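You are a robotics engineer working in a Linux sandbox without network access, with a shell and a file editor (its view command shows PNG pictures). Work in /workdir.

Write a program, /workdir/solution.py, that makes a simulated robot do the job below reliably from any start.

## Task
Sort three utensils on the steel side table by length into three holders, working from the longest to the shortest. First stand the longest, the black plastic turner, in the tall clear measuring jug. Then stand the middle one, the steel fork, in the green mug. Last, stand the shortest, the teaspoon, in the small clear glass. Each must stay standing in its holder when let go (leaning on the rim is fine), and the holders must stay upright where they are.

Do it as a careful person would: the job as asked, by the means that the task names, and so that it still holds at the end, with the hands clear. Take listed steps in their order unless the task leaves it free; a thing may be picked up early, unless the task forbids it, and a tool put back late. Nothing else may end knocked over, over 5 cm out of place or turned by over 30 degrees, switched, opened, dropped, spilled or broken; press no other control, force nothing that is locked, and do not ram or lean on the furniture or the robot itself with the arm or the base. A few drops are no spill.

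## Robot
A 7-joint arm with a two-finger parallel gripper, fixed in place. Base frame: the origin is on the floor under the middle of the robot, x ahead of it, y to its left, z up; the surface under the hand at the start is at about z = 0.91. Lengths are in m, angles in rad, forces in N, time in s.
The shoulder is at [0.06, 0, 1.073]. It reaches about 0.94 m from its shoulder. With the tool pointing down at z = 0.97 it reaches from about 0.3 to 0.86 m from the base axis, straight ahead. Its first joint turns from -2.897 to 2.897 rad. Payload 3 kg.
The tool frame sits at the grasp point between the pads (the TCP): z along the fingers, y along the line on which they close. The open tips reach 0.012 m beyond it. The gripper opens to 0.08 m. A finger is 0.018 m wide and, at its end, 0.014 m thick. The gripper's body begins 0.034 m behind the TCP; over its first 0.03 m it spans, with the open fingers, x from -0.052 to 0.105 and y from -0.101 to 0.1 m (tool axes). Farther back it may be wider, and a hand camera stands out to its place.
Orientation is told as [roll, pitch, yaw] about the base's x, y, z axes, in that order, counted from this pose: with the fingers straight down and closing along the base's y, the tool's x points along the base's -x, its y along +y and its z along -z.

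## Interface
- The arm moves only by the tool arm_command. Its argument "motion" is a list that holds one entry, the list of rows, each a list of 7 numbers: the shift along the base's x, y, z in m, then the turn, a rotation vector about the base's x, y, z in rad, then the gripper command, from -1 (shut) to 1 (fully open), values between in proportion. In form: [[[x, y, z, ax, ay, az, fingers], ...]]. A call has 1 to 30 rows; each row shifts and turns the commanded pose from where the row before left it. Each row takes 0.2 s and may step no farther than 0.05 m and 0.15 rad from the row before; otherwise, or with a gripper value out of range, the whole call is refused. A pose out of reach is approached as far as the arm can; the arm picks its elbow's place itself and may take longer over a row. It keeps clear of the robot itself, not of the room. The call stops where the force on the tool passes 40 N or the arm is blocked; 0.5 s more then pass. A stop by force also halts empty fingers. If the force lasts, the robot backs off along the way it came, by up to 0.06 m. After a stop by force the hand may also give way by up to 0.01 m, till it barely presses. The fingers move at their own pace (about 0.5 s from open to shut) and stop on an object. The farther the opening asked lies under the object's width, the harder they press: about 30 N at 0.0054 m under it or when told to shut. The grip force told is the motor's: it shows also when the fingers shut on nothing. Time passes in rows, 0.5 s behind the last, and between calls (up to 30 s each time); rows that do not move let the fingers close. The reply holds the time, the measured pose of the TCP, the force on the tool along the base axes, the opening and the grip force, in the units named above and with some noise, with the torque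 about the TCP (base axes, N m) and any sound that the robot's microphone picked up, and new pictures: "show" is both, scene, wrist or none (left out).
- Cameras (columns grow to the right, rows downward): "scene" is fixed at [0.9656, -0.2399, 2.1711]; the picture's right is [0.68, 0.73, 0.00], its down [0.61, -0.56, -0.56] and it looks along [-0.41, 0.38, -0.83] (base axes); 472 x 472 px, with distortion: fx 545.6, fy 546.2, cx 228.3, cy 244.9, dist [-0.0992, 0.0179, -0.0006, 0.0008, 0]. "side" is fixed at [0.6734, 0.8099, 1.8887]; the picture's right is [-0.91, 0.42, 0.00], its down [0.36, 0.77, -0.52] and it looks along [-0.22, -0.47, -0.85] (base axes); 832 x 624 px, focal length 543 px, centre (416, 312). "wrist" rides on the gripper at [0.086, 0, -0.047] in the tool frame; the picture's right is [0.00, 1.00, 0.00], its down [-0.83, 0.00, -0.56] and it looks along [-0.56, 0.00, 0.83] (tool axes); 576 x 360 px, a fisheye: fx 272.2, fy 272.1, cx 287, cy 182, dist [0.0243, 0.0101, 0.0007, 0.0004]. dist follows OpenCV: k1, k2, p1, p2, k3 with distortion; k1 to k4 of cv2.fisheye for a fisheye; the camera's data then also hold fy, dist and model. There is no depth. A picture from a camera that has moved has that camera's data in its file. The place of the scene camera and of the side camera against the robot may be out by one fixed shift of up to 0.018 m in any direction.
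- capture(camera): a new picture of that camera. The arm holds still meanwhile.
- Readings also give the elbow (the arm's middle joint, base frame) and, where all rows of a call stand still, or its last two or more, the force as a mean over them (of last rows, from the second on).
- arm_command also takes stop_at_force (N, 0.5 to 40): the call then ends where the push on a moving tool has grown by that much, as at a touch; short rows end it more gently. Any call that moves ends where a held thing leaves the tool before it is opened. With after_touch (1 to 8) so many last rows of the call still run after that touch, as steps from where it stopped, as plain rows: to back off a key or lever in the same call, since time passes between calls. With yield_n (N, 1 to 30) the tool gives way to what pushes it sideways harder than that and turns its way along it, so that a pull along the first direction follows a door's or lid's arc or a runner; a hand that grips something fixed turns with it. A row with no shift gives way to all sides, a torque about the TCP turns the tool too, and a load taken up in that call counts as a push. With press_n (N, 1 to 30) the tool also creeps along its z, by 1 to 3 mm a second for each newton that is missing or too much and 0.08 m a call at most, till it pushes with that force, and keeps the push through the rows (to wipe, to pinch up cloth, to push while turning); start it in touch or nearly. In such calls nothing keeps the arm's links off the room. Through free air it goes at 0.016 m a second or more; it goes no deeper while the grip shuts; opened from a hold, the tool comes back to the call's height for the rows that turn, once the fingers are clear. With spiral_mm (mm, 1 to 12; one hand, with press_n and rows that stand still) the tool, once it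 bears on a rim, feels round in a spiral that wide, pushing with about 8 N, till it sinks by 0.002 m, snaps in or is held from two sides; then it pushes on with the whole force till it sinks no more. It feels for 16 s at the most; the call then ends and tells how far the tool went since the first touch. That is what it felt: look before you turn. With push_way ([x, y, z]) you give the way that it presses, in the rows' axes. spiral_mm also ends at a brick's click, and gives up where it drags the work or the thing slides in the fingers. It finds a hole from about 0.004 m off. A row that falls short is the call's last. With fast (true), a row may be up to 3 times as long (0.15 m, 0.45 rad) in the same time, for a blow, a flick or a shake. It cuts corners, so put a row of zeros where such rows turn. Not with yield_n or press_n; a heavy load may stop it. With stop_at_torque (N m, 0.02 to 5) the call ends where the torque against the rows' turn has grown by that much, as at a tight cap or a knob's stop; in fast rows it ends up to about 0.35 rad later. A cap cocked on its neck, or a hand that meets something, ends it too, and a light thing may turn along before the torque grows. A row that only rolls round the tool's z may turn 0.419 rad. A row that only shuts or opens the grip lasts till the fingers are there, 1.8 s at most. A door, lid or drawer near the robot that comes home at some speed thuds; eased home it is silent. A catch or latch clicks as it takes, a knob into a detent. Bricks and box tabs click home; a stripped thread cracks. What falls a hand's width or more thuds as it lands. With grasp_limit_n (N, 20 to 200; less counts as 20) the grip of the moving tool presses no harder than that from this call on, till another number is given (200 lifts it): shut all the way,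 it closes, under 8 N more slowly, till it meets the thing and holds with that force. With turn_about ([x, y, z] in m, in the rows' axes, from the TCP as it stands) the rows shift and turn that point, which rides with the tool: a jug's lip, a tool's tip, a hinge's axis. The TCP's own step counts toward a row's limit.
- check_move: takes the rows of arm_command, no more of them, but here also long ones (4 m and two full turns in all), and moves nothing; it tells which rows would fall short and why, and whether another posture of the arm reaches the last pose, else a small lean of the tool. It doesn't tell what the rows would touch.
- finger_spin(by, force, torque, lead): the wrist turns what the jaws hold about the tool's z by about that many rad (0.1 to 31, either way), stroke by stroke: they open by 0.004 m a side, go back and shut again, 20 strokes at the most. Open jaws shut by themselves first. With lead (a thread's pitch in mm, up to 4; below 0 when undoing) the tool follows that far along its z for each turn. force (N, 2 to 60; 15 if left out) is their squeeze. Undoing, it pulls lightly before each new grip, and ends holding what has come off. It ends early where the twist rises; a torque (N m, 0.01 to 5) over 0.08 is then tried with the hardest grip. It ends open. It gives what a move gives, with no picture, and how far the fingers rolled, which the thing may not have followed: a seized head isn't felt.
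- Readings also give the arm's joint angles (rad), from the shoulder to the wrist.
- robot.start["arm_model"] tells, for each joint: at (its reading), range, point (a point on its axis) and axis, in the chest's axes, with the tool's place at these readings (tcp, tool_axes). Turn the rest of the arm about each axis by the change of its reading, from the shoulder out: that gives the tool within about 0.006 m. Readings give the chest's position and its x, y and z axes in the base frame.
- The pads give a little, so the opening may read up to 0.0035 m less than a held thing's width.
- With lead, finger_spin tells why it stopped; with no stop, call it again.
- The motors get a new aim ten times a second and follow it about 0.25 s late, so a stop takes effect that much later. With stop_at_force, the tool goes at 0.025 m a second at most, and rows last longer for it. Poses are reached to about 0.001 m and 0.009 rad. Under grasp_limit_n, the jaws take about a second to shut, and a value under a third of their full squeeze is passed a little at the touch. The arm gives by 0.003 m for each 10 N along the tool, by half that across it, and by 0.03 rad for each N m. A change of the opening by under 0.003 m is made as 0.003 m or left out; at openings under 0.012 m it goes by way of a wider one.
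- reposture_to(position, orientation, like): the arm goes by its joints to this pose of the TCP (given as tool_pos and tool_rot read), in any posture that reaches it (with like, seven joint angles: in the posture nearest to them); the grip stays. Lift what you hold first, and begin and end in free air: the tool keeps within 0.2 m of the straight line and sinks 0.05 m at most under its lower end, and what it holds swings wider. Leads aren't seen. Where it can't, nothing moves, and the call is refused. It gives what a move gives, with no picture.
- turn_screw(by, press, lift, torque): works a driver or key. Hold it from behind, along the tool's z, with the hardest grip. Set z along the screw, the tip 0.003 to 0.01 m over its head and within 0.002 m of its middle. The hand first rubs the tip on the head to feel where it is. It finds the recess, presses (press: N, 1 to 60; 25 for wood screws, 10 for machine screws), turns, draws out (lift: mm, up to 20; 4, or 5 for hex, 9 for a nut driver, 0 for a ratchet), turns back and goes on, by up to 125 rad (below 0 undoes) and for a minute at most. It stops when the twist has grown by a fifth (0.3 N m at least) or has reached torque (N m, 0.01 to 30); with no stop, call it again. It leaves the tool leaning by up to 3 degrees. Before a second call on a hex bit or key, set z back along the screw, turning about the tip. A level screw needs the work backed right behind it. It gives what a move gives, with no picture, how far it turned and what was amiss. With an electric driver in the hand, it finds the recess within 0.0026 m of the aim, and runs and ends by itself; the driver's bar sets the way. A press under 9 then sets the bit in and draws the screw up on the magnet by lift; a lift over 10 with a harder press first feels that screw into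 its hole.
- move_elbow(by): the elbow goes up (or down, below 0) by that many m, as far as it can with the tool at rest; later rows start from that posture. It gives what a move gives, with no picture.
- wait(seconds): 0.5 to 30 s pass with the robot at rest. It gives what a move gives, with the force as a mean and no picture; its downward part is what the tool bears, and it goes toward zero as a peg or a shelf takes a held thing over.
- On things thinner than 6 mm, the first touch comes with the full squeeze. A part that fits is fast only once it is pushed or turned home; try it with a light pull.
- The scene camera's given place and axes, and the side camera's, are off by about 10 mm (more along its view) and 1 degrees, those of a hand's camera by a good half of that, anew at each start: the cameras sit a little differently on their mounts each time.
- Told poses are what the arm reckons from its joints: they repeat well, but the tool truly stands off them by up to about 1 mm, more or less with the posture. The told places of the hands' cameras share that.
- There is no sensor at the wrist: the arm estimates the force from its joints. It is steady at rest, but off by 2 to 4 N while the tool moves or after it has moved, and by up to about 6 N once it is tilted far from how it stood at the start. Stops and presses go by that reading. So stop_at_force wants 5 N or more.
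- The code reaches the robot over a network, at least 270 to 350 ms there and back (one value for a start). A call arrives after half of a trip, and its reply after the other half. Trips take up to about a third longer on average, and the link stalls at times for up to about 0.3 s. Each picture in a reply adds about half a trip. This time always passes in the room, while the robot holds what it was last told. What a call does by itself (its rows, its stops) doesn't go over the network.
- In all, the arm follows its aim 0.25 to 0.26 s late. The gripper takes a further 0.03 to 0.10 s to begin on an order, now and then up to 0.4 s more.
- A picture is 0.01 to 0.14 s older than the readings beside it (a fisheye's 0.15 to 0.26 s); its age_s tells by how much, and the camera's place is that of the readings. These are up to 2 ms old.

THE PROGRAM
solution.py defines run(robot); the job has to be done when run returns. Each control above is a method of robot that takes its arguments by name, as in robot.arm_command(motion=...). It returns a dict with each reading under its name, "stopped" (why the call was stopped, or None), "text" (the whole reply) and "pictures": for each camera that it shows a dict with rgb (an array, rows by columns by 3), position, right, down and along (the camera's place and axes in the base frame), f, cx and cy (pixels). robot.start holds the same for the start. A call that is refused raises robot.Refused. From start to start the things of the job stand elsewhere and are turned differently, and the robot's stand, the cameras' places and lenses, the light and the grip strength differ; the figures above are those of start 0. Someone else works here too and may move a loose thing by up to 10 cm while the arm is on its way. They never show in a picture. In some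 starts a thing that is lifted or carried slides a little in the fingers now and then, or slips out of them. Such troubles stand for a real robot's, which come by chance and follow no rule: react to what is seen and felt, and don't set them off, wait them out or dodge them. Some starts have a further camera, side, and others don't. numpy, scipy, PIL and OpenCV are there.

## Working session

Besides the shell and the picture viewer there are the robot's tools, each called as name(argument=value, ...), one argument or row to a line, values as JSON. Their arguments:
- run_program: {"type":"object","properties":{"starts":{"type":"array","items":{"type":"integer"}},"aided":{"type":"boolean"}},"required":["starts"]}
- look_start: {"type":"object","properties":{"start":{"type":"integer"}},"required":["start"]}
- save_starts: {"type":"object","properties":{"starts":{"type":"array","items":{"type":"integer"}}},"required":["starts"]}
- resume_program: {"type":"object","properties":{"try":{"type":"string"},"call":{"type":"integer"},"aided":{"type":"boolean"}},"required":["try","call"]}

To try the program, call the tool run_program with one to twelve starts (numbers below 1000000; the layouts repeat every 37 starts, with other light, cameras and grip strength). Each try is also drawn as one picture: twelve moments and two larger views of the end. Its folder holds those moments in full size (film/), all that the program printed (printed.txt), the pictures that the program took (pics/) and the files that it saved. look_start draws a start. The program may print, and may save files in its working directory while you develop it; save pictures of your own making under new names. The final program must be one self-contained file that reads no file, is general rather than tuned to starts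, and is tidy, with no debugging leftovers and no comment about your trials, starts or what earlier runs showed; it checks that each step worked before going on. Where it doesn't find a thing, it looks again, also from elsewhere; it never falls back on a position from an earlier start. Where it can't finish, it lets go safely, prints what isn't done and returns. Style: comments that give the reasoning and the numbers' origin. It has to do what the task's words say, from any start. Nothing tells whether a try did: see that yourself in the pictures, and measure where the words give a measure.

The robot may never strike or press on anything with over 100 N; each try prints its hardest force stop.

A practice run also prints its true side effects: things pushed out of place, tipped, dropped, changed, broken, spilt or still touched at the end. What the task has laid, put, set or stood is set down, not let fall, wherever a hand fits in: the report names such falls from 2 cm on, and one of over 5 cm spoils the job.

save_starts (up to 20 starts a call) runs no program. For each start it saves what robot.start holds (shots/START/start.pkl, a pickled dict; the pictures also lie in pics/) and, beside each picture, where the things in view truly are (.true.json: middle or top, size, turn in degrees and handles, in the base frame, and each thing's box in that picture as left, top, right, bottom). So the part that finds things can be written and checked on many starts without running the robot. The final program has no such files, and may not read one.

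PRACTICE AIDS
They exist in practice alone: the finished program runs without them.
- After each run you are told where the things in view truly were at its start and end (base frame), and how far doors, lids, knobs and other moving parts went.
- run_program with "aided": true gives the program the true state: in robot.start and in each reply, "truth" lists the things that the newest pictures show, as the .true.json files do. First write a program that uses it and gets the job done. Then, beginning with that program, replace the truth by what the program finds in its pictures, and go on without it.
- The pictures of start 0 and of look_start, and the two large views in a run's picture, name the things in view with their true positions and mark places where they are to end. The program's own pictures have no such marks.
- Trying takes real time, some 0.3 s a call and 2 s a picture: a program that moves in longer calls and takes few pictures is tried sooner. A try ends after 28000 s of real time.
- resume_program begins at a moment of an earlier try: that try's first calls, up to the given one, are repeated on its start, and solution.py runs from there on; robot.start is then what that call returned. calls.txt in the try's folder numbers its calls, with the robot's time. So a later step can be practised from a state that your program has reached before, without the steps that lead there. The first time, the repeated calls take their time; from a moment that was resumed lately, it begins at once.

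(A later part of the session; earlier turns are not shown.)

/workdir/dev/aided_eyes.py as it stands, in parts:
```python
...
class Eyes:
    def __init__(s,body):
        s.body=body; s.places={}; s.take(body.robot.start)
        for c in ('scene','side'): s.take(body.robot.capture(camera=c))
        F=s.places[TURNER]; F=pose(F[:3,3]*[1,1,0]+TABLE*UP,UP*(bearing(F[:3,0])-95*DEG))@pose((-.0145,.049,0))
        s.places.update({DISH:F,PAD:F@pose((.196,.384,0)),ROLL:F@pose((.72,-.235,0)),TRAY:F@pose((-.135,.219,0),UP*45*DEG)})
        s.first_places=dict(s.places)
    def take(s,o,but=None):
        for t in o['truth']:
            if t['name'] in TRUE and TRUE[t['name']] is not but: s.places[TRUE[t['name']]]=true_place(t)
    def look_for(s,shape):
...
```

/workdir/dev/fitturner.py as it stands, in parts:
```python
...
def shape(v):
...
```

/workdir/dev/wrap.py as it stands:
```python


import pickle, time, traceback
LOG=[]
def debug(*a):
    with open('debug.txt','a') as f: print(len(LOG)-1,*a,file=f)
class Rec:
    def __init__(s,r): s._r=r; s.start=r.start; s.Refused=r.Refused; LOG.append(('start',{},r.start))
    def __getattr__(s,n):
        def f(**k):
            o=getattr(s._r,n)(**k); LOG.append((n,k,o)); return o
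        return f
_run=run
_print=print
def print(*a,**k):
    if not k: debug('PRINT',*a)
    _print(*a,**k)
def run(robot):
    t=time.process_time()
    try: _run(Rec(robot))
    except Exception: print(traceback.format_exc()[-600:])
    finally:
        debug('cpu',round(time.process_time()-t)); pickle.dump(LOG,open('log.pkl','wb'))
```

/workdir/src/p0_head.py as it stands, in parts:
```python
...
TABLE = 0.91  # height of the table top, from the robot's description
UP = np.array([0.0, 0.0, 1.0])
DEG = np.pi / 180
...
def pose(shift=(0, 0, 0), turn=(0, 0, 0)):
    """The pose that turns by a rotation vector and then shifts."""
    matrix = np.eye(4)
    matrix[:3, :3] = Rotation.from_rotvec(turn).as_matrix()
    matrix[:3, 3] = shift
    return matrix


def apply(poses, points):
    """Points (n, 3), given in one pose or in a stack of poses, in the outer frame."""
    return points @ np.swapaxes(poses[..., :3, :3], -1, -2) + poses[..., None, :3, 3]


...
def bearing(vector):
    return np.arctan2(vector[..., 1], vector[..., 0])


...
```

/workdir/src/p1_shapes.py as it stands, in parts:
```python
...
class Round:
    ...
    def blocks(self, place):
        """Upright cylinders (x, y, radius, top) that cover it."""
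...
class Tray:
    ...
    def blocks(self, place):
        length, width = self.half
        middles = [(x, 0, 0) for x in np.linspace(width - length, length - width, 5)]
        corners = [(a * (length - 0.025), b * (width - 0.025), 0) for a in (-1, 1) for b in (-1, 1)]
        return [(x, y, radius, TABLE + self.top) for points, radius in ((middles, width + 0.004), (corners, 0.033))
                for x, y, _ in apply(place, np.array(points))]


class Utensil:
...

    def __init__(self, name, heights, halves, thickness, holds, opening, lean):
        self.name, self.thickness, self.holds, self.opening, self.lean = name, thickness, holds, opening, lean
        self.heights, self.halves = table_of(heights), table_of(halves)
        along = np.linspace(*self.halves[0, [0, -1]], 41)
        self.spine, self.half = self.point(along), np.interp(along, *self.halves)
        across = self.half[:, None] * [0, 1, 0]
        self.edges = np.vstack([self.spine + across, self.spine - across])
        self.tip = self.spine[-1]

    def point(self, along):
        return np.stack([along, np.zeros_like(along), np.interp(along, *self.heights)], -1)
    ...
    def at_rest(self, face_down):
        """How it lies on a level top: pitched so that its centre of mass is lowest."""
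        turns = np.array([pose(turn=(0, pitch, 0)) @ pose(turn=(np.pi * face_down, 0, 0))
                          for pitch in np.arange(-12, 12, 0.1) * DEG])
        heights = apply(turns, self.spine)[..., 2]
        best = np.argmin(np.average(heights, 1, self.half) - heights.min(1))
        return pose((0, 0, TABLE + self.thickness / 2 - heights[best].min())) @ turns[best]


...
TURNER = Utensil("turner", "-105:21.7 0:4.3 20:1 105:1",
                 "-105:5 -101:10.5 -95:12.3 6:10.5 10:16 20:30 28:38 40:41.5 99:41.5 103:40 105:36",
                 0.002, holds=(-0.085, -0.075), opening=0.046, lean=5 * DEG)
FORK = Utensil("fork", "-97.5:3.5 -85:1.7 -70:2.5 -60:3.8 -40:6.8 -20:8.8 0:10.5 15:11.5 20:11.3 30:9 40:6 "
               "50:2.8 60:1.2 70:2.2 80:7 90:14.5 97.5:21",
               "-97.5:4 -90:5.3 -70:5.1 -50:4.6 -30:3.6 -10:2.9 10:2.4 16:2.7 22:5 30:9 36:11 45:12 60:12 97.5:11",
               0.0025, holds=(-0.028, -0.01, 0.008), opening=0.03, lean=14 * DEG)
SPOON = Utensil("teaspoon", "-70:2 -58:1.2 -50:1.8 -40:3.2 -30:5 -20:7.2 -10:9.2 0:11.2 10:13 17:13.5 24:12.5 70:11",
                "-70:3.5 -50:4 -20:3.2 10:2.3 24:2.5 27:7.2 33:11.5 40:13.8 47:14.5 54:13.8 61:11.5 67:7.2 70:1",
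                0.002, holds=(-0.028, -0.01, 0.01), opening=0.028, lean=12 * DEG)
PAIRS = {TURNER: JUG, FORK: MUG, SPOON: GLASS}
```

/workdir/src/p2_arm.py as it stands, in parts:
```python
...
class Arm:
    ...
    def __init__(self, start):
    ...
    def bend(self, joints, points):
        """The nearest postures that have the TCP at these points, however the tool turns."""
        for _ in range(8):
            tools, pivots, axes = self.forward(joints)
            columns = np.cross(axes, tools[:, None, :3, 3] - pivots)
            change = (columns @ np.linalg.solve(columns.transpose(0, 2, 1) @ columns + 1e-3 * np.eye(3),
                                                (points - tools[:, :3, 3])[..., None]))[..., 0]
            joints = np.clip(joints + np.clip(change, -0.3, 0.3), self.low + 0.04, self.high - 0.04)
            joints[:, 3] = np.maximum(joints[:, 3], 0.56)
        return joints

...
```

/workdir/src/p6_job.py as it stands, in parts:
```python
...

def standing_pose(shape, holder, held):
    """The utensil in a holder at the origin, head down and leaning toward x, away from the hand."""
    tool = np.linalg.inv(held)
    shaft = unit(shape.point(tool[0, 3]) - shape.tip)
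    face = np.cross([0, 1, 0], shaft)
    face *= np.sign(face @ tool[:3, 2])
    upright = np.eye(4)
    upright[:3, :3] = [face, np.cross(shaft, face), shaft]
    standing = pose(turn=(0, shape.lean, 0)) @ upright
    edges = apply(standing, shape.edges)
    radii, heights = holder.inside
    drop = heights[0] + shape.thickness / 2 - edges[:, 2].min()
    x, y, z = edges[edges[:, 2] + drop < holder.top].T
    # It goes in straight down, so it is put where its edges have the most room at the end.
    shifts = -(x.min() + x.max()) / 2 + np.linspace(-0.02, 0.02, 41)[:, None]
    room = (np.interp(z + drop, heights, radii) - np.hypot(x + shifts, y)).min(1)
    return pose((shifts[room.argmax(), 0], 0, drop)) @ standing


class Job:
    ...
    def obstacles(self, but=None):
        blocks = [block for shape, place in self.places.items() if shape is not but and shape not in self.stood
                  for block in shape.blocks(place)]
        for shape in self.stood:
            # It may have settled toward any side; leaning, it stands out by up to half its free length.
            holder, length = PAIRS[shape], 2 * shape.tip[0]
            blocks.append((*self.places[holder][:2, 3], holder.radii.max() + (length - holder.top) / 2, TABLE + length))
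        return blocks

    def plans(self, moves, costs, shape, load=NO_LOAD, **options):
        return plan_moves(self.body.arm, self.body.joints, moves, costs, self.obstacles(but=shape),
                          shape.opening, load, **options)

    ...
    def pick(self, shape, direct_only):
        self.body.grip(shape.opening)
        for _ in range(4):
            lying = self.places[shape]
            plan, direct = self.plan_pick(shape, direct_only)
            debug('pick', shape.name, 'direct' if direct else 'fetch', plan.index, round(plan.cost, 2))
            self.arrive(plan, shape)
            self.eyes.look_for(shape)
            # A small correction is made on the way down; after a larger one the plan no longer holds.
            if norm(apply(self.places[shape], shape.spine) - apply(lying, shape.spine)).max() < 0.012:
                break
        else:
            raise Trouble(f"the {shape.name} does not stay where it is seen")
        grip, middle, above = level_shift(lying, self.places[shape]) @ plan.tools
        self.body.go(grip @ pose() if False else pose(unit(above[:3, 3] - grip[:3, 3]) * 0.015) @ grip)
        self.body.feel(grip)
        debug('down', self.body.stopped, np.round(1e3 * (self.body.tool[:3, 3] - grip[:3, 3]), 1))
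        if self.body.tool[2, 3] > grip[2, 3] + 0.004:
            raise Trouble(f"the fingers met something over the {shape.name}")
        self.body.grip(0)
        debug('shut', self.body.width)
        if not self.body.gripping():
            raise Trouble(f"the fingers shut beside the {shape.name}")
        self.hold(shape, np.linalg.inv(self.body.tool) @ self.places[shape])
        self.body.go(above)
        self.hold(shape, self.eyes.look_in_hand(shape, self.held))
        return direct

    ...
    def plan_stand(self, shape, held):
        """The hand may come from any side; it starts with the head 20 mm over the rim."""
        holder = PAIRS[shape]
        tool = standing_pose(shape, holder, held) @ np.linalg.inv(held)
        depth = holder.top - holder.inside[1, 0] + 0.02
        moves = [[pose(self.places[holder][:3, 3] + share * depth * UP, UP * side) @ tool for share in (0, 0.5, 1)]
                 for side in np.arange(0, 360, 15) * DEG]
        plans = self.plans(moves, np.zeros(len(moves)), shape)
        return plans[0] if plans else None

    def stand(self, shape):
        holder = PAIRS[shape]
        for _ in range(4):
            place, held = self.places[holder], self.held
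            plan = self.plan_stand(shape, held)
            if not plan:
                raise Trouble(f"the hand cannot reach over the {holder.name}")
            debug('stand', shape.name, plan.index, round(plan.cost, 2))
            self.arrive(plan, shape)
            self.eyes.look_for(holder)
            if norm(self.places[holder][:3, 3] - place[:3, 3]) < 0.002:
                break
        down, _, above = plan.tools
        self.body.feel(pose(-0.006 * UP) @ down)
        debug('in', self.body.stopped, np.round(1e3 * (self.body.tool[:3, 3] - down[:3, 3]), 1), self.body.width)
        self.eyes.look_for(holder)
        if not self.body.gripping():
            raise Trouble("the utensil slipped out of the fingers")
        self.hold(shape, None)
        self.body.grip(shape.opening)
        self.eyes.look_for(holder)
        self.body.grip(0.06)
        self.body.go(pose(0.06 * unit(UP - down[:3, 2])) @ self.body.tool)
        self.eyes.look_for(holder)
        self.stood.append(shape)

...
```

View /workdir/dev/a.png

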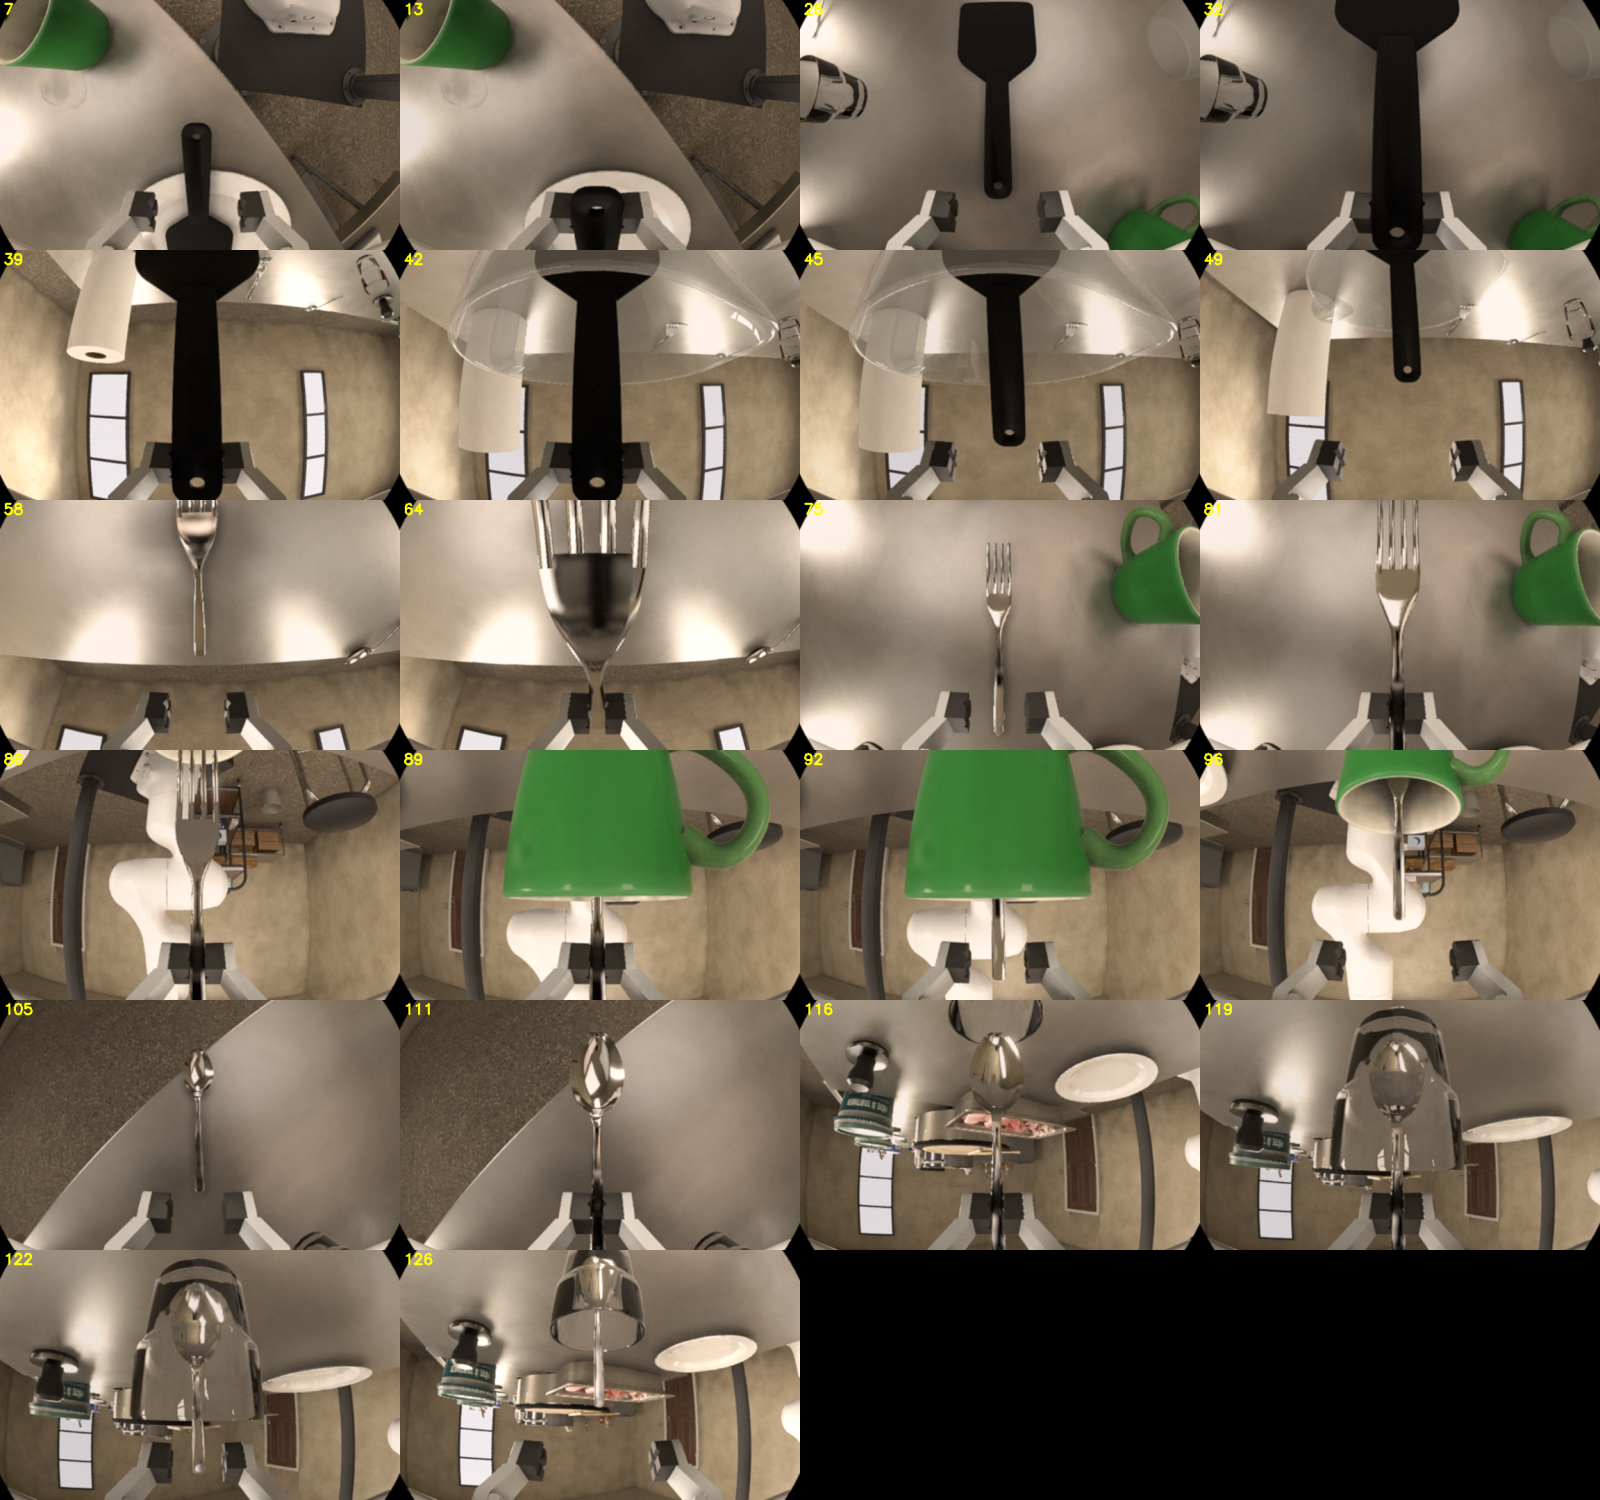

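```bash
cd /workdir/src; python - <<'E'
s=open('p1_shapes.py').read()
s=s.replace('''    def __init__(self, name, heights, halves, thickness, holds, opening, lean):''','''    def __init__(self, name, heights, halves, thickness, holds, opening, lean, keel=()):''')
s=s.replace('''        self.tip = self.spine[-1]
''','''        self.tip = self.spine[-1]
        self.underside = np.vstack([self.spine, *keel])
''')
s=s.replace('''        heights = apply(turns, self.spine)[..., 2]
        best = np.argmin(np.average(heights, 1, self.half) - heights.min(1))
        return pose((0, 0, TABLE + self.thickness / 2 - heights[best].min())) @ turns[best]''','''        lowest = apply(turns, self.underside)[..., 2].min(1)
        best = np.argmin(np.average(apply(turns, self.spine)[..., 2], 1, self.half) - lowest)
        return pose((0, 0, TABLE + self.thickness / 2 - lowest[best])) @ turns[best]''')
s=s.replace("opening=0.028, lean=12 * DEG)","opening=0.028, lean=12 * DEG, keel=[(0.045, 0, 0.001)])")
open('p1_shapes.py','w').write(s)
s=open('p6_job.py').read()
a=s.index("        blocks = [block for shape"); b=s.index("    def plans(")
s=s[:a]+'''        return [block for shape, place in self.places.items() if shape is not but for block in shape.blocks(place)]

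'''+s[b:]
s=s.replace("        self.stood.append(shape)","        self.stood.append(shape); self.eyes.stood.append(shape)\n        self.places[shape] = pose(self.places[holder][:3, 3], UP * bearing(down[:3, 2])) @ standing_pose(shape, holder, held, {TURNER:28,FORK:35,SPOON:32}[shape] * DEG)")
s=s.replace("def standing_pose(shape, holder, held):","def standing_pose(shape, holder, held, lean):").replace("pose(turn=(0, shape.lean, 0))","pose(turn=(0, lean, 0))").replace("standing_pose(shape, holder, held) @","standing_pose(shape, holder, held, shape.lean) @")
s=s.replace("grip @ pose() if False else ","").replace("pose(-0.006 * UP) @ down","pose(-0.004 * UP) @ down").replace("range(8):","range(5):")
open('p6_job.py','w').write(s)
s=open('../dev/aided_eyes.py').read()
s=s.replace("s.places={};","s.places={}; s.stood=[];").replace("is not but:","not in s.stood:")
open('../dev/aided_eyes.py','w').write(s)
E
cd ../dev; cat > mka.sh <<'E'
#!/bin/sh
cd /workdir/dev; S=../src; ./mk.sh $S/p0_head.py $S/p1_shapes.py $S/p2_arm.py $S/p3_body.py aided_eyes.py $S/p6_job.py wrap.py
E
chmod +x mka.sh; ./mka.sh
```

```text
(no output)
```

run_program(
  starts=[1,2,3,4,5,6,7,8],
  aided=true,
)

```text
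start 1: the program ran to its end; ended at 174 s after 126 calls; force stops 0; side effects: none; picture: runs/008_start1/film.png
truly, at the start (base frame, m): black turner middle [0.222, 0.323, 0.932], turned -85.0 degrees; measuring jug middle [0.473, 0.031, 0.982], turned 103.0 degrees; fork middle [0.723, 0.206, 0.921], turned -123.0 degrees; tea mug middle [0.548, 0.21, 0.957], turned 0.0 degrees; teaspoon middle [0.764, 0.419, 0.917], turned -129.0 degrees; small glass middle [0.322, 0.522, 0.95], turned 117.0 degrees
truly, at the end (base frame, m): black turner middle [0.496, 0.002, 1.009], turned -35.0 degrees; measuring jug middle [0.473, 0.03, 0.982], turned 102.0 degrees; fork middle [0.511, 0.191, 0.998], turned 45.0 degrees; tea mug middle [0.547, 0.21, 0.957], turned 0.0 degrees; teaspoon middle [0.305, 0.527, 0.975], turned -17.0 degrees; small glass middle [0.322, 0.522, 0.95], turned 117.0 degrees; white dish middle [0.207, 0.372, 0.921], turned 135.0 degrees; ham slice middle [0.149, 0.67, 0.956], its own corners [[0.185, 0.655, 0.956], [0.119, 0.702, 0.954], [0.102, 0.678, 0.958], [0.161, 0.63, 0.953]], 30% lying open; ham slice middle [0.142, 0.655, 0.95], its own corners [[0.199, 0.651, 0.95], [0.136, 0.713, 0.95], [0.082, 0.678, 0.95], [0.152, 0.597, 0.95]], 100% lying open; ham slice middle [0.114, 0.623, 0.958], its own corners [[0.155, 0.601, 0.952], [0.082, 0.658, 0.95], [0.078, 0.653, 0.953], [0.163, 0.597, 0.955]], 28% lying open; cured ham slice middle [0.087, 0.532, 0.953], its own corners [[0.105, 0.572, 0.953], [0.046, 0.515, 0.951], [0.068, 0.488, 0.957], [0.13, 0.548, 0.955]], 64% lying open; greasing pad middle [0.403, 0.757, 0.942], turned 135.0 degrees; ham slice middle [0.072, 0.592, 0.95], its own corners [[0.132,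 0.574, 0.95], [0.066, 0.649, 0.95], [0.015, 0.613, 0.95], [0.077, 0.533, 0.95]], 100% lying open; drain shelf middle [0.073, 0.591, 0.931], turned 133.0 degrees; ham pan middle [0.073, 0.591, 0.943], turned 133.0 degrees; ham slice middle [0.044, 0.577, 0.961], its own corners [[0.061, 0.58, 0.976], [0.037, 0.603, 0.964], [0.021, 0.558, 0.966], [0.056, 0.561, 0.969]], 46% lying open

start 2: the program ran to its end; ended at 163 s after 123 calls; force stops 0; side effects: none; picture: runs/008_start2/film.png
truly, at the start (base frame, m): black turner middle [0.222, 0.394, 0.932], turned -85.0 degrees; measuring jug middle [0.548, 0.058, 0.982], turned -127.0 degrees; fork middle [0.525, 0.401, 0.921], turned 135.0 degrees; tea mug middle [0.446, 0.337, 0.957], turned -22.0 degrees; teaspoon middle [0.709, 0.426, 0.917], turned -166.0 degrees; small glass middle [0.639, 0.649, 0.95], turned -6.0 degrees
truly, at the end (base frame, m): black turner middle [0.591, 0.07, 1.015], turned 1.0 degrees; measuring jug middle [0.549, 0.058, 0.982], turned -127.0 degrees; fork middle [0.525, 0.401, 0.921], turned 135.0 degrees; tea mug middle [0.446, 0.337, 0.957], turned -22.0 degrees; teaspoon middle [0.657, 0.654, 0.975], turned -165.0 degrees; small glass middle [0.639, 0.649, 0.95], turned -6.0 degrees; greasing pad middle [0.403, 0.827, 0.942], turned 135.0 degrees
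fork: no grip reaches the fork
fork: no grip reaches the fork
fork: no grip reaches the fork
fork: no grip reaches the fork
fork: no grip reaches the fork
teaspoon: the fingers shut beside the teaspoon

start 3: the program ran to its end; ended at 213 s after 147 calls; force stops 0; side effects: none; picture: runs/008_start3/film.png
truly, at the start (base frame, m): black turner middle [0.186, 0.358, 0.932], turned -85.0 degrees; measuring jug middle [0.593, -0.047, 0.982], turned 34.0 degrees; fork middle [0.747, 0.325, 0.921], turned -19.0 degrees; tea mug middle [0.529, 0.423, 0.957], turned -146.0 degrees; teaspoon middle [0.599, 0.61, 0.917], turned 135.0 degrees; small glass middle [0.445, 0.605, 0.95], turned 49.0 degrees
truly, at the end (base frame, m): black turner middle [0.602, -0.067, 1.009], turned -29.0 degrees; measuring jug middle [0.594, -0.047, 0.982], turned 34.0 degrees; fork middle [0.531, 0.457, 0.998], turned -60.0 degrees; tea mug middle [0.529, 0.424, 0.957], turned -146.0 degrees; teaspoon middle [0.463, 0.604, 0.975], turned 178.0 degrees; small glass middle [0.445, 0.605, 0.95], turned 49.0 degrees; greasing pad middle [0.368, 0.792, 0.942], turned 135.0 degrees; ham slice middle [0.114, 0.706, 0.956], its own corners [[0.149, 0.69, 0.956], [0.084, 0.737, 0.954], [0.067, 0.713, 0.958], [0.126, 0.665, 0.953]], 30% lying open; ham slice middle [0.107, 0.691, 0.95], its own corners [[0.164, 0.687, 0.95], [0.1, 0.748, 0.95], [0.047, 0.714, 0.95], [0.116, 0.633, 0.95]], 100% lying open; white dish middle [0.172, 0.407, 0.921], turned 135.0 degrees; ham slice middle [0.079, 0.659, 0.958], its own corners [[0.12, 0.637, 0.952], [0.046, 0.693, 0.95], [0.043, 0.688, 0.953], [0.128, 0.633, 0.955]], 28% lying open; cured ham slice middle [0.052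, 0.567, 0.953], its own corners [[0.07, 0.608, 0.953], [0.01, 0.55, 0.951], [0.033, 0.523, 0.957], [0.095, 0.583, 0.955]], 64% lying open; ham slice middle [0.037, 0.627, 0.95], its own corners [[0.097, 0.61, 0.95], [0.031, 0.684, 0.95], [-0.02, 0.649, 0.95], [0.042, 0.568, 0.95]], 100% lying open; drain shelf middle [0.037, 0.626, 0.931], turned 133.0 degrees; ham pan middle [0.037, 0.626, 0.943], turned 133.0 degrees; ham slice middle [0.012, 0.633, 0.959], its own corners [[0.025, 0.621, 0.981], [0.003, 0.637, 0.974], [-0.017, 0.621, 0.954], [0.032, 0.609, 0.957]], 35% lying open
fork: the fingers shut beside the fork

start 4: the program ran to its end; ended at 226 s after 166 calls; force stops 0; side effects: none; picture: runs/008_start4/film.png
truly, at the start (base frame, m): black turner middle [0.186, 0.429, 0.932], turned -85.0 degrees; measuring jug middle [0.7, 0.18, 0.982], turned 104.0 degrees; fork middle [0.474, 0.388, 0.921], turned -48.0 degrees; tea mug middle [0.397, 0.233, 0.957], turned 155.0 degrees; teaspoon middle [0.566, 0.46, 0.917], turned -180.0 degrees; small glass middle [0.302, 0.665, 0.95], turned -94.0 degrees; cured ham slice middle [-0.027, 0.601, 0.958], its own corners [[-0.002, 0.604, 0.951], [-0.035, 0.624, 0.951], [-0.042, 0.607, 0.973], [-0.018, 0.593, 0.972]], 38% lying open; cured ham slice middle [0.052, 0.638, 0.953], its own corners [[0.07, 0.678, 0.953], [0.01, 0.621, 0.951], [0.033, 0.594, 0.957], [0.095, 0.654, 0.955]], 64% lying open; cured ham slice middle [-0.032, 0.628, 0.96], its own corners [[0.0, 0.616, 0.966], [-0.044, 0.652, 0.968], [-0.064, 0.617, 0.958], [-0.037, 0.608, 0.975]], 54% lying open; white dish middle [0.172, 0.478, 0.921], turned 135.0 degrees; cured ham slice middle [-0.033, 0.631, 0.95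], its own corners [[0.027, 0.62, 0.95], [-0.053, 0.693, 0.95], [-0.089, 0.634, 0.95], [-0.024, 0.573, 0.95]], 100% lying open; cured ham slice middle [-0.013, 0.661, 0.956], its own corners [[0.023, 0.647, 0.954], [-0.015, 0.683, 0.966], [-0.046, 0.663, 0.953], [-0.015, 0.653, 0.968]], 37% lying open; ham slice middle [0.009, 0.683, 0.961], its own corners [[0.026, 0.686, 0.976], [0.002, 0.709, 0.964], [-0.014, 0.664, 0.966], [0.021, 0.667, 0.969]], 46% lying open; cured ham slice middle [-0.064, 0.635, 0.957], its own corners [[-0.042, 0.648, 0.955], [-0.063, 0.653, 0.972], [-0.076, 0.61, 0.964], [-0.054, 0.619, 0.951]], 31% lying open; ham slice middle [0.012, 0.704, 0.959], its own corners [[0.025, 0.691, 0.981], [0.003, 0.708, 0.974], [-0.017, 0.692, 0.954], [0.032, 0.68, 0.957]], 35% lying open; ham slice middle [0.037, 0.698, 0.95], its own corners [[0.097, 0.681, 0.95], [0.031, 0.755, 0.95], [-0.02, 0.719, 0.95], [0.042, 0.639, 0.95]], 100% lying open
truly, at the end (base frame, m): black turner middle [0.735, 0.175, 1.015], turned 16.0 degrees; measuring jug middle [0.7, 0.18, 0.982], turned 104.0 degrees; fork middle [0.388, 0.23, 0.998], turned -15.0 degrees; tea mug middle [0.398, 0.233, 0.957], turned 155.0 degrees; teaspoon middle [0.293, 0.681, 0.975], turned -60.0 degrees; small glass middle [0.302, 0.665, 0.95], turned -94.0 degrees; ham slice middle [0.114, 0.776, 0.956], its own corners [[0.149, 0.761, 0.956], [0.084, 0.808, 0.954], [0.067, 0.784, 0.958], [0.126, 0.736, 0.953]], 30% lying open; ham slice middle [0.107, 0.761, 0.95], its own corners [[0.164, 0.757, 0.95], [0.1, 0.819, 0.95], [0.047, 0.785, 0.95], [0.116, 0.704, 0.95]], 100% lying open; greasing pad middle [0.368, 0.863, 0.942], turned 135.0 degrees; ham slice middle [0.079, 0.73, 0.958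], its own corners [[0.12, 0.707, 0.952], [0.046, 0.764, 0.95], [0.043, 0.759, 0.953], [0.128, 0.703, 0.955]], 28% lying open; white dish middle [0.172, 0.478, 0.921], turned 135.0 degrees; cured ham slice middle [0.052, 0.638, 0.953], its own corners [[0.07, 0.678, 0.953], [0.01, 0.621, 0.951], [0.033, 0.594, 0.957], [0.095, 0.654, 0.955]], 64% lying open; ham slice middle [0.037, 0.698, 0.95], its own corners [[0.097, 0.681, 0.95], [0.031, 0.755, 0.95], [-0.02, 0.719, 0.95], [0.042, 0.639, 0.95]], 100% lying open; drain shelf middle [0.037, 0.697, 0.931], turned 133.0 degrees; ham pan middle [0.037, 0.697, 0.943], turned 133.0 degrees; ham slice middle [0.009, 0.683, 0.961], its own corners [[0.026, 0.686, 0.976], [0.002, 0.709, 0.964], [-0.014, 0.664, 0.966], [0.021, 0.667, 0.969]], 46% lying open
fork: the utensil slipped out of the fingers
fork: the utensil slipped out of the fingers
teaspoon: the utensil slipped out of the fingers
teaspoon: the utensil slipped out of the fingers

start 5: the program ran to its end; ended at 199 s after 145 calls; force stops 0; side effects: none; picture: runs/008_start5/film.png
truly, at the start (base frame, m): black turner middle [0.186, 0.288, 0.932], turned -85.0 degrees; measuring jug middle [0.579, -0.139, 0.982], turned -82.0 degrees; fork middle [0.699, 0.047, 0.921], turned -33.0 degrees; tea mug middle [0.43, 0.182, 0.957], turned 102.0 degrees; teaspoon middle [0.655, 0.537, 0.917], turned -139.0 degrees; small glass middle [0.68, 0.252, 0.95], turned -84.0 degrees; white dish middle [0.172, 0.337, 0.921], turned 135.0 degrees
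truly, at the end (base frame, m): black turner middle [0.606, -0.108, 1.015], turned 30.0 degrees; measuring jug middle [0.58, -0.139, 0.982], turned -82.0 degrees; fork middle [0.433, 0.191, 0.998], turned -91.0 degrees; tea mug middle [0.43, 0.182, 0.957], turned 103.0 degrees; teaspoon middle [0.696, 0.244, 0.976], turned 150.0 degrees; small glass middle [0.68, 0.252, 0.95], turned -84.0 degrees; kitchen roll middle [0.965, 0.095, 1.025], turned 135.0 degrees
teaspoon: the utensil slipped out of the fingers
teaspoon: the utensil slipped out of the fingers

start 6: the program ran to its end; ended at 16 s after 12 calls; force stops 0; side effects: turner is still touched; picture: runs/008_start6/film.png
truly, at the start (base frame, m): black turner middle [0.186, 0.358, 0.932], turned -85.0 degrees; measuring jug middle [0.51, 0.01, 0.982], turned -122.0 degrees; fork middle [0.625, 0.297, 0.921], turned -37.0 degrees; tea mug middle [0.418, 0.164, 0.957], turned 50.0 degrees; teaspoon middle [0.522, 0.53, 0.917], turned -77.0 degrees; small glass middle [0.457, 0.409, 0.95], turned -61.0 degrees; white dish middle [0.172, 0.407, 0.921], turned 135.0 degrees
truly, at the end (base frame, m): black turner middle [0.185, 0.375, 1.011], turned -85.0 degrees; measuring jug middle [0.51, 0.01, 0.982], turned -122.0 degrees; fork middle [0.625, 0.297, 0.921], turned -37.0 degrees; tea mug middle [0.418, 0.164, 0.957], turned 50.0 degrees; teaspoon middle [0.522, 0.53, 0.917], turned -77.0 degrees; small glass middle [0.457, 0.409, 0.95], turned -61.0 degrees; white dish middle [0.172, 0.407, 0.921], turned 135.0 degrees; cured ham slice middle [0.052, 0.567, 0.953], its own corners [[0.07, 0.608, 0.953], [0.01, 0.55, 0.951], [0.033, 0.523, 0.957], [0.095, 0.583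, 0.955]], 64% lying open; cured ham slice middle [-0.027, 0.53, 0.958], its own corners [[-0.002, 0.533, 0.951], [-0.035, 0.554, 0.951], [-0.042, 0.536, 0.973], [-0.018, 0.523, 0.972]], 38% lying open; cured ham slice middle [-0.032, 0.558, 0.96], its own corners [[0.0, 0.546, 0.966], [-0.044, 0.582, 0.968], [-0.064, 0.546, 0.958], [-0.037, 0.537, 0.975]], 54% lying open; cured ham slice middle [-0.033, 0.561, 0.95], its own corners [[0.027, 0.549, 0.95], [-0.053, 0.623, 0.95], [-0.089, 0.563, 0.95], [-0.024, 0.502, 0.95]], 100% lying open; cured ham slice middle [-0.013, 0.591, 0.956], its own corners [[0.023, 0.577, 0.954], [-0.015, 0.612, 0.966], [-0.046, 0.592, 0.953], [-0.015, 0.582, 0.968]], 37% lying open; ham slice middle [0.009, 0.612, 0.961], its own corners [[0.026, 0.615, 0.976], [0.002, 0.639, 0.964], [-0.014, 0.594, 0.966], [0.021, 0.596, 0.969]], 46% lying open; drain shelf middle [0.037, 0.626, 0.931], turned 133.0 degrees; ham slice middle [0.037, 0.627, 0.95], its own corners [[0.097, 0.61, 0.95], [0.031, 0.684, 0.95], [-0.02, 0.649, 0.95], [0.042, 0.568, 0.95]], 100% lying open; ham pan middle [0.037, 0.626, 0.943], turned 133.0 degrees
turner: there is no free spot for the turner
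Traceback (most recent call last):
  File "solution.py", line 719, in run
    try: _run(Rec(robot))
         ~~~~^^^^^^^^^^^^
  File "solution.py", line 698, in run
    job.sort_one(shape)
    ~~~~~~~~~~~~^^^^^^^
  File "solution.py", line 677, in sort_one
    self.lay_aside(shape)
    ~~~~~~~~~~~~~~^^^^^^^
  File "solution.py", line 620, in lay_aside
    raise Trouble(f"there is no free spot for the {shape.name}")
<run_path>.Trouble: there is no free spot for the turner

start 7: the program ran to its end; ended at 201 s after 136 calls; force stops 0; side effects: none; picture: runs/008_start7/film.png
truly, at the start (base frame, m): black turner middle [0.186, 0.358, 0.932], turned -85.0 degrees; measuring jug middle [0.493, 0.182, 0.982], turned -168.0 degrees; fork middle [0.783, 0.124, 0.921], turned 76.0 degrees; tea mug middle [0.656, 0.335, 0.957], turned -135.0 degrees; teaspoon middle [0.697, 0.564, 0.917], turned 117.0 degrees; small glass middle [0.33, 0.53, 0.95], turned 116.0 degrees
truly, at the end (base frame, m): black turner middle [0.516, 0.209, 1.009], turned 71.0 degrees; measuring jug middle [0.494, 0.183, 0.982], turned -168.0 degrees; fork middle [0.69, 0.332, 0.998], turned 146.0 degrees; tea mug middle [0.656, 0.334, 0.957], turned -135.0 degrees; teaspoon middle [0.714, 0.578, 0.917], turned 133.0 degrees; small glass middle [0.33, 0.53, 0.95], turned 116.0 degrees
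teaspoon: the fingers shut beside the teaspoon
teaspoon: the fingers shut beside the teaspoon
teaspoon: the fingers shut beside the teaspoon
teaspoon: the fingers shut beside the teaspoon
teaspoon: the fingers shut beside the teaspoon

start 8: the program ran to its end; ended at 133 s after 100 calls; force stops 0; side effects: none; picture: runs/008_start8/film.png
truly, at the start (base frame, m): black turner middle [0.151, 0.394, 0.932], turned -85.0 degrees; measuring jug middle [0.647, -0.107, 0.982], turned 137.0 degrees; fork middle [0.801, 0.405, 0.921], turned -4.0 degrees; tea mug middle [0.716, 0.152, 0.957], turned -65.0 degrees; teaspoon middle [0.578, 0.358, 0.917], turned 142.0 degrees; small glass middle [0.437, 0.46, 0.95], turned -97.0 degrees; white dish middle [0.136, 0.443, 0.921], turned 135.0 degrees; cured ham slice middle [0.016, 0.603, 0.953], its own corners [[0.035, 0.643, 0.953], [-0.025, 0.586, 0.951], [-0.002, 0.559, 0.957], [0.059, 0.618, 0.955]], 64% lying open; cured ham slice middle [-0.063, 0.566, 0.958], its own corners [[-0.037, 0.569, 0.951], [-0.07, 0.589, 0.951], [-0.078, 0.571, 0.973], [-0.054, 0.558, 0.972]], 38% lying open; cured ham slice middle [-0.067, 0.593, 0.96], its own corners [[-0.035, 0.581, 0.966], [-0.08, 0.617, 0.968], [-0.099, 0.581, 0.958], [-0.072, 0.572, 0.975]], 54% lying open
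truly, at the end (base frame, m): black turner middle [0.682, -0.112, 1.009], turned 13.0 degrees; measuring jug middle [0.648, -0.107, 0.982], turned 137.0 degrees; fork middle [0.714, 0.195, 0.998], turned -105.0 degrees; tea mug middle [0.716, 0.153, 0.957], turned -65.0 degrees; teaspoon middle [0.421, 0.467, 0.976], turned -26.0 degrees; small glass middle [0.437, 0.46, 0.95], turned -97.0 degrees; white dish middle [0.136, 0.443, 0.921], turned 135.0 degrees; greasing pad middle [0.332, 0.827, 0.942], turned 135.0 degrees
```

```bash
cd /workdir/runs; for s in 2 3 4 5 7; do echo == $s; sed 's/stopped in row \([0-9]*\): the force on the tool changed.*got/touch\1/' 008_start$s/debug.txt | cut -c1-150; done
```

```text
== 2
3 pick turner direct 0 3.4
17 down None [-0.5 -0.   0.2]
18 shut 0.025
20 stand turner 0 0.9
31 in touch30 [-0.2 -0.3 -0.5] 0.025
41 PRINT fork: no grip reaches the fork
46 PRINT fork: no grip reaches the fork
51 PRINT fork: no grip reaches the fork
56 PRINT fork: no grip reaches the fork
61 PRINT fork: no grip reaches the fork
66 pick teaspoon fetch 29 0.42
74 down None [-0.2 -0.4 -0.1]
75 shut 0.0
75 PRINT teaspoon: the fingers shut beside the teaspoon
80 pick teaspoon fetch 29 0.17
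85 down None [0.4 0.2 0.2]
86 shut 0.0068
88 lay 24 11 1.72
93 laid None [ 0.6  0.5 -0.1]
96 pick teaspoon direct 0 0.23
102 down None [-0.1  0.1 -0.5]
103 shut 0.0068
105 stand teaspoon 1 1.21
113 in None [-0.3 -0.  -2.3] 0.0066
123 cpu 9
== 3
3 pick turner fetch 87 0.92
10 down None [-0.5 -0.3 -0. ]
11 shut 0.0248
13 lay 63 41 1.06
18 laid None [-0.   0.1 -1.1]
21 pick turner direct 0 0.43
29 down None [ 0.1 -0.  -0.2]
30 shut 0.025
32 stand turner 22 0.69
42 in touch30 [ 0.3 -0.1 -0.2] 0.025
52 pick fork direct 1 0.92
60 down None [-0.1  0.5 -0.4]
61 shut 0.0
61 PRINT fork: the fingers shut beside the fork
66 pick fork direct 0 0.06
71 down None [-0.7 -0.3 -0.6]
72 shut 0.0082
74 stand fork 8 0.47
82 in touch23 [-0.4  0.4 -1.1] 0.0082
92 pick teaspoon fetch 315 3.2
102 down None [-0.5 -0.8 -0.5]
103 shut 0.0054
105 lay 126 93 1.58
113 laid None [ 0.2  0.6 -0.4]
116 pick teaspoon direct 0 0.39
125 down None [-0.  -0.3 -0.7]
126 shut 0.0069
128 stand teaspoon 0 1.24
137 in None [ 0.2  0.2 -3.9] 0.0069
147 cpu 14
== 4
3 pick turner direct 0 3.0
14 down None [-0.5  0.7 -0.9]
15 shut 0.025
17 stand turner 1 0.96
29 in None [-0.4  0.7 -0.4] 0.025
39 pick fork direct 0 0.91
46 down None [-0.3 -0.2 -0.2]
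47 shut 0.0083
48 PRINT fork: the utensil slipped out of the fingers
53 pick fork direct 0 0.54
58 down None [ 0.1 -0.2  0.2]
59 shut 0.0083
60 PRINT fork: the utensil slipped out of the fingers
65 pick fork direct 0 0.45
70 down None [ 0.3 -0.4  0. ]
71 shut 0.0083
73 stand fork 11 0.68
80 in touch23 [-0.7  0.2 -1.3] 0.0083
90 pick teaspoon direct 2 1.84
99 down None [ 0.8 -0.1 -0.5]
100 shut 0.0067
102 stand teaspoon 11 1.25
103 PRINT teaspoon: the utensil slipped out of the fingers
108 pick teaspoon fetch 0 0.32
114 down None [ 0.1 -0.4 -0.3]
115 shut 0.0067
117 lay 73 33 0.75
122 laid touch4 [0.1 0.3 0.2]
125 pick teaspoon direct 0 0.17
131 down None [-0.3 -0.2 -0.5]
132 shut 0.0067
134 stand teaspoon 9 1.16
135 PRINT teaspoon: the utensil slipped out of the fingers
140 pick teaspoon direct 2 1.79
146 down None [-1.1 -0.  -0.4]
147 shut 0.0065
149 stand teaspoon 7 1.18
156 in None [ 0.3 -0.  -4.5] 0.0016
166 cpu 10
== 5
3 pick turner fetch 143 1.92
10 down None [-0.4  0.5 -0.2]
11 shut 0.0248
13 lay 68 37 1.38
19 laid None [ 0.4  0.2 -0.6]
22 pick turner direct 1 0.47
30 down None [ 0.1  0.2 -0.1]
31 shut 0.0248
33 stand turner 2 0.67
44 in touch30 [ 0.4 -0.2 -0.9] 0.0248
54 pick fork direct 1 0.35
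62 down None [0.3 0.3 0.6]
63 shut 0.0078
65 stand fork 6 0.61
73 in touch23 [ 0.4  0.3 -0.3] 0.0078
83 pick teaspoon fetch 31 0.71
93 down None [0.4 0.  0.1]
94 shut 0.0065
96 lay 147 65 1.43
100 PRINT teaspoon: the utensil slipped out of the fingers
105 pick teaspoon direct 0 0.41
113 down None [ 0.9  0.1 -0.7]
114 shut 0.0065
115 PRINT teaspoon: the utensil slipped out of the fingers
120 pick teaspoon direct 0 0.08
125 down None [-0.5  0.5 -0.9]
126 shut 0.0061
128 stand teaspoon 23 1.31
135 in None [-0.2  0.4 -3.4] 0.0061
145 cpu 11
== 7
3 pick turner fetch 86 0.89
9 down None [-0.  -0.   0.4]
10 shut 0.0247
12 lay 21 7 1.29
17 laid None [ 0.  -0.1 -1.5]
20 pick turner direct 0 0.51
28 down None [ 0.1 -0.5  0.4]
29 shut 0.0251
31 stand turner 4 0.65
40 in touch30 [ 0.2  0.4 -1.4] 0.0251
50 pick fork direct 1 0.67
58 down None [0.5 0.2 0.3]
59 shut 0.0082
61 stand fork 22 0.54
70 in touch23 [ 0.4  0.  -0.6] 0.0082
80 pick teaspoon fetch 69 1.82
86 down None [-0.1 -0.   0.1]
87 shut 0.0
87 PRINT teaspoon: the fingers shut beside the teaspoon
92 pick teaspoon fetch 69 1.85
97 down None [-0.  -0.7  0. ]
98 shut 0.0
98 PRINT teaspoon: the fingers shut beside the teaspoon
103 pick teaspoon fetch 69 1.85
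108 down None [ 0.3  0.4 -0.1]
109 shut 0.0
109 PRINT teaspoon: the fingers shut beside the teaspoon
114 pick teaspoon fetch 21 2.13
119 down None [-0.   0.5  0.4]
120 shut 0.0
120 PRINT teaspoon: the fingers shut beside the teaspoon
125 pick teaspoon fetch 21 2.22
130 down None [-0.1  0.3 -0.1]
131 shut 0.0
131 PRINT teaspoon: the fingers shut beside the teaspoon
136 cpu 37
```

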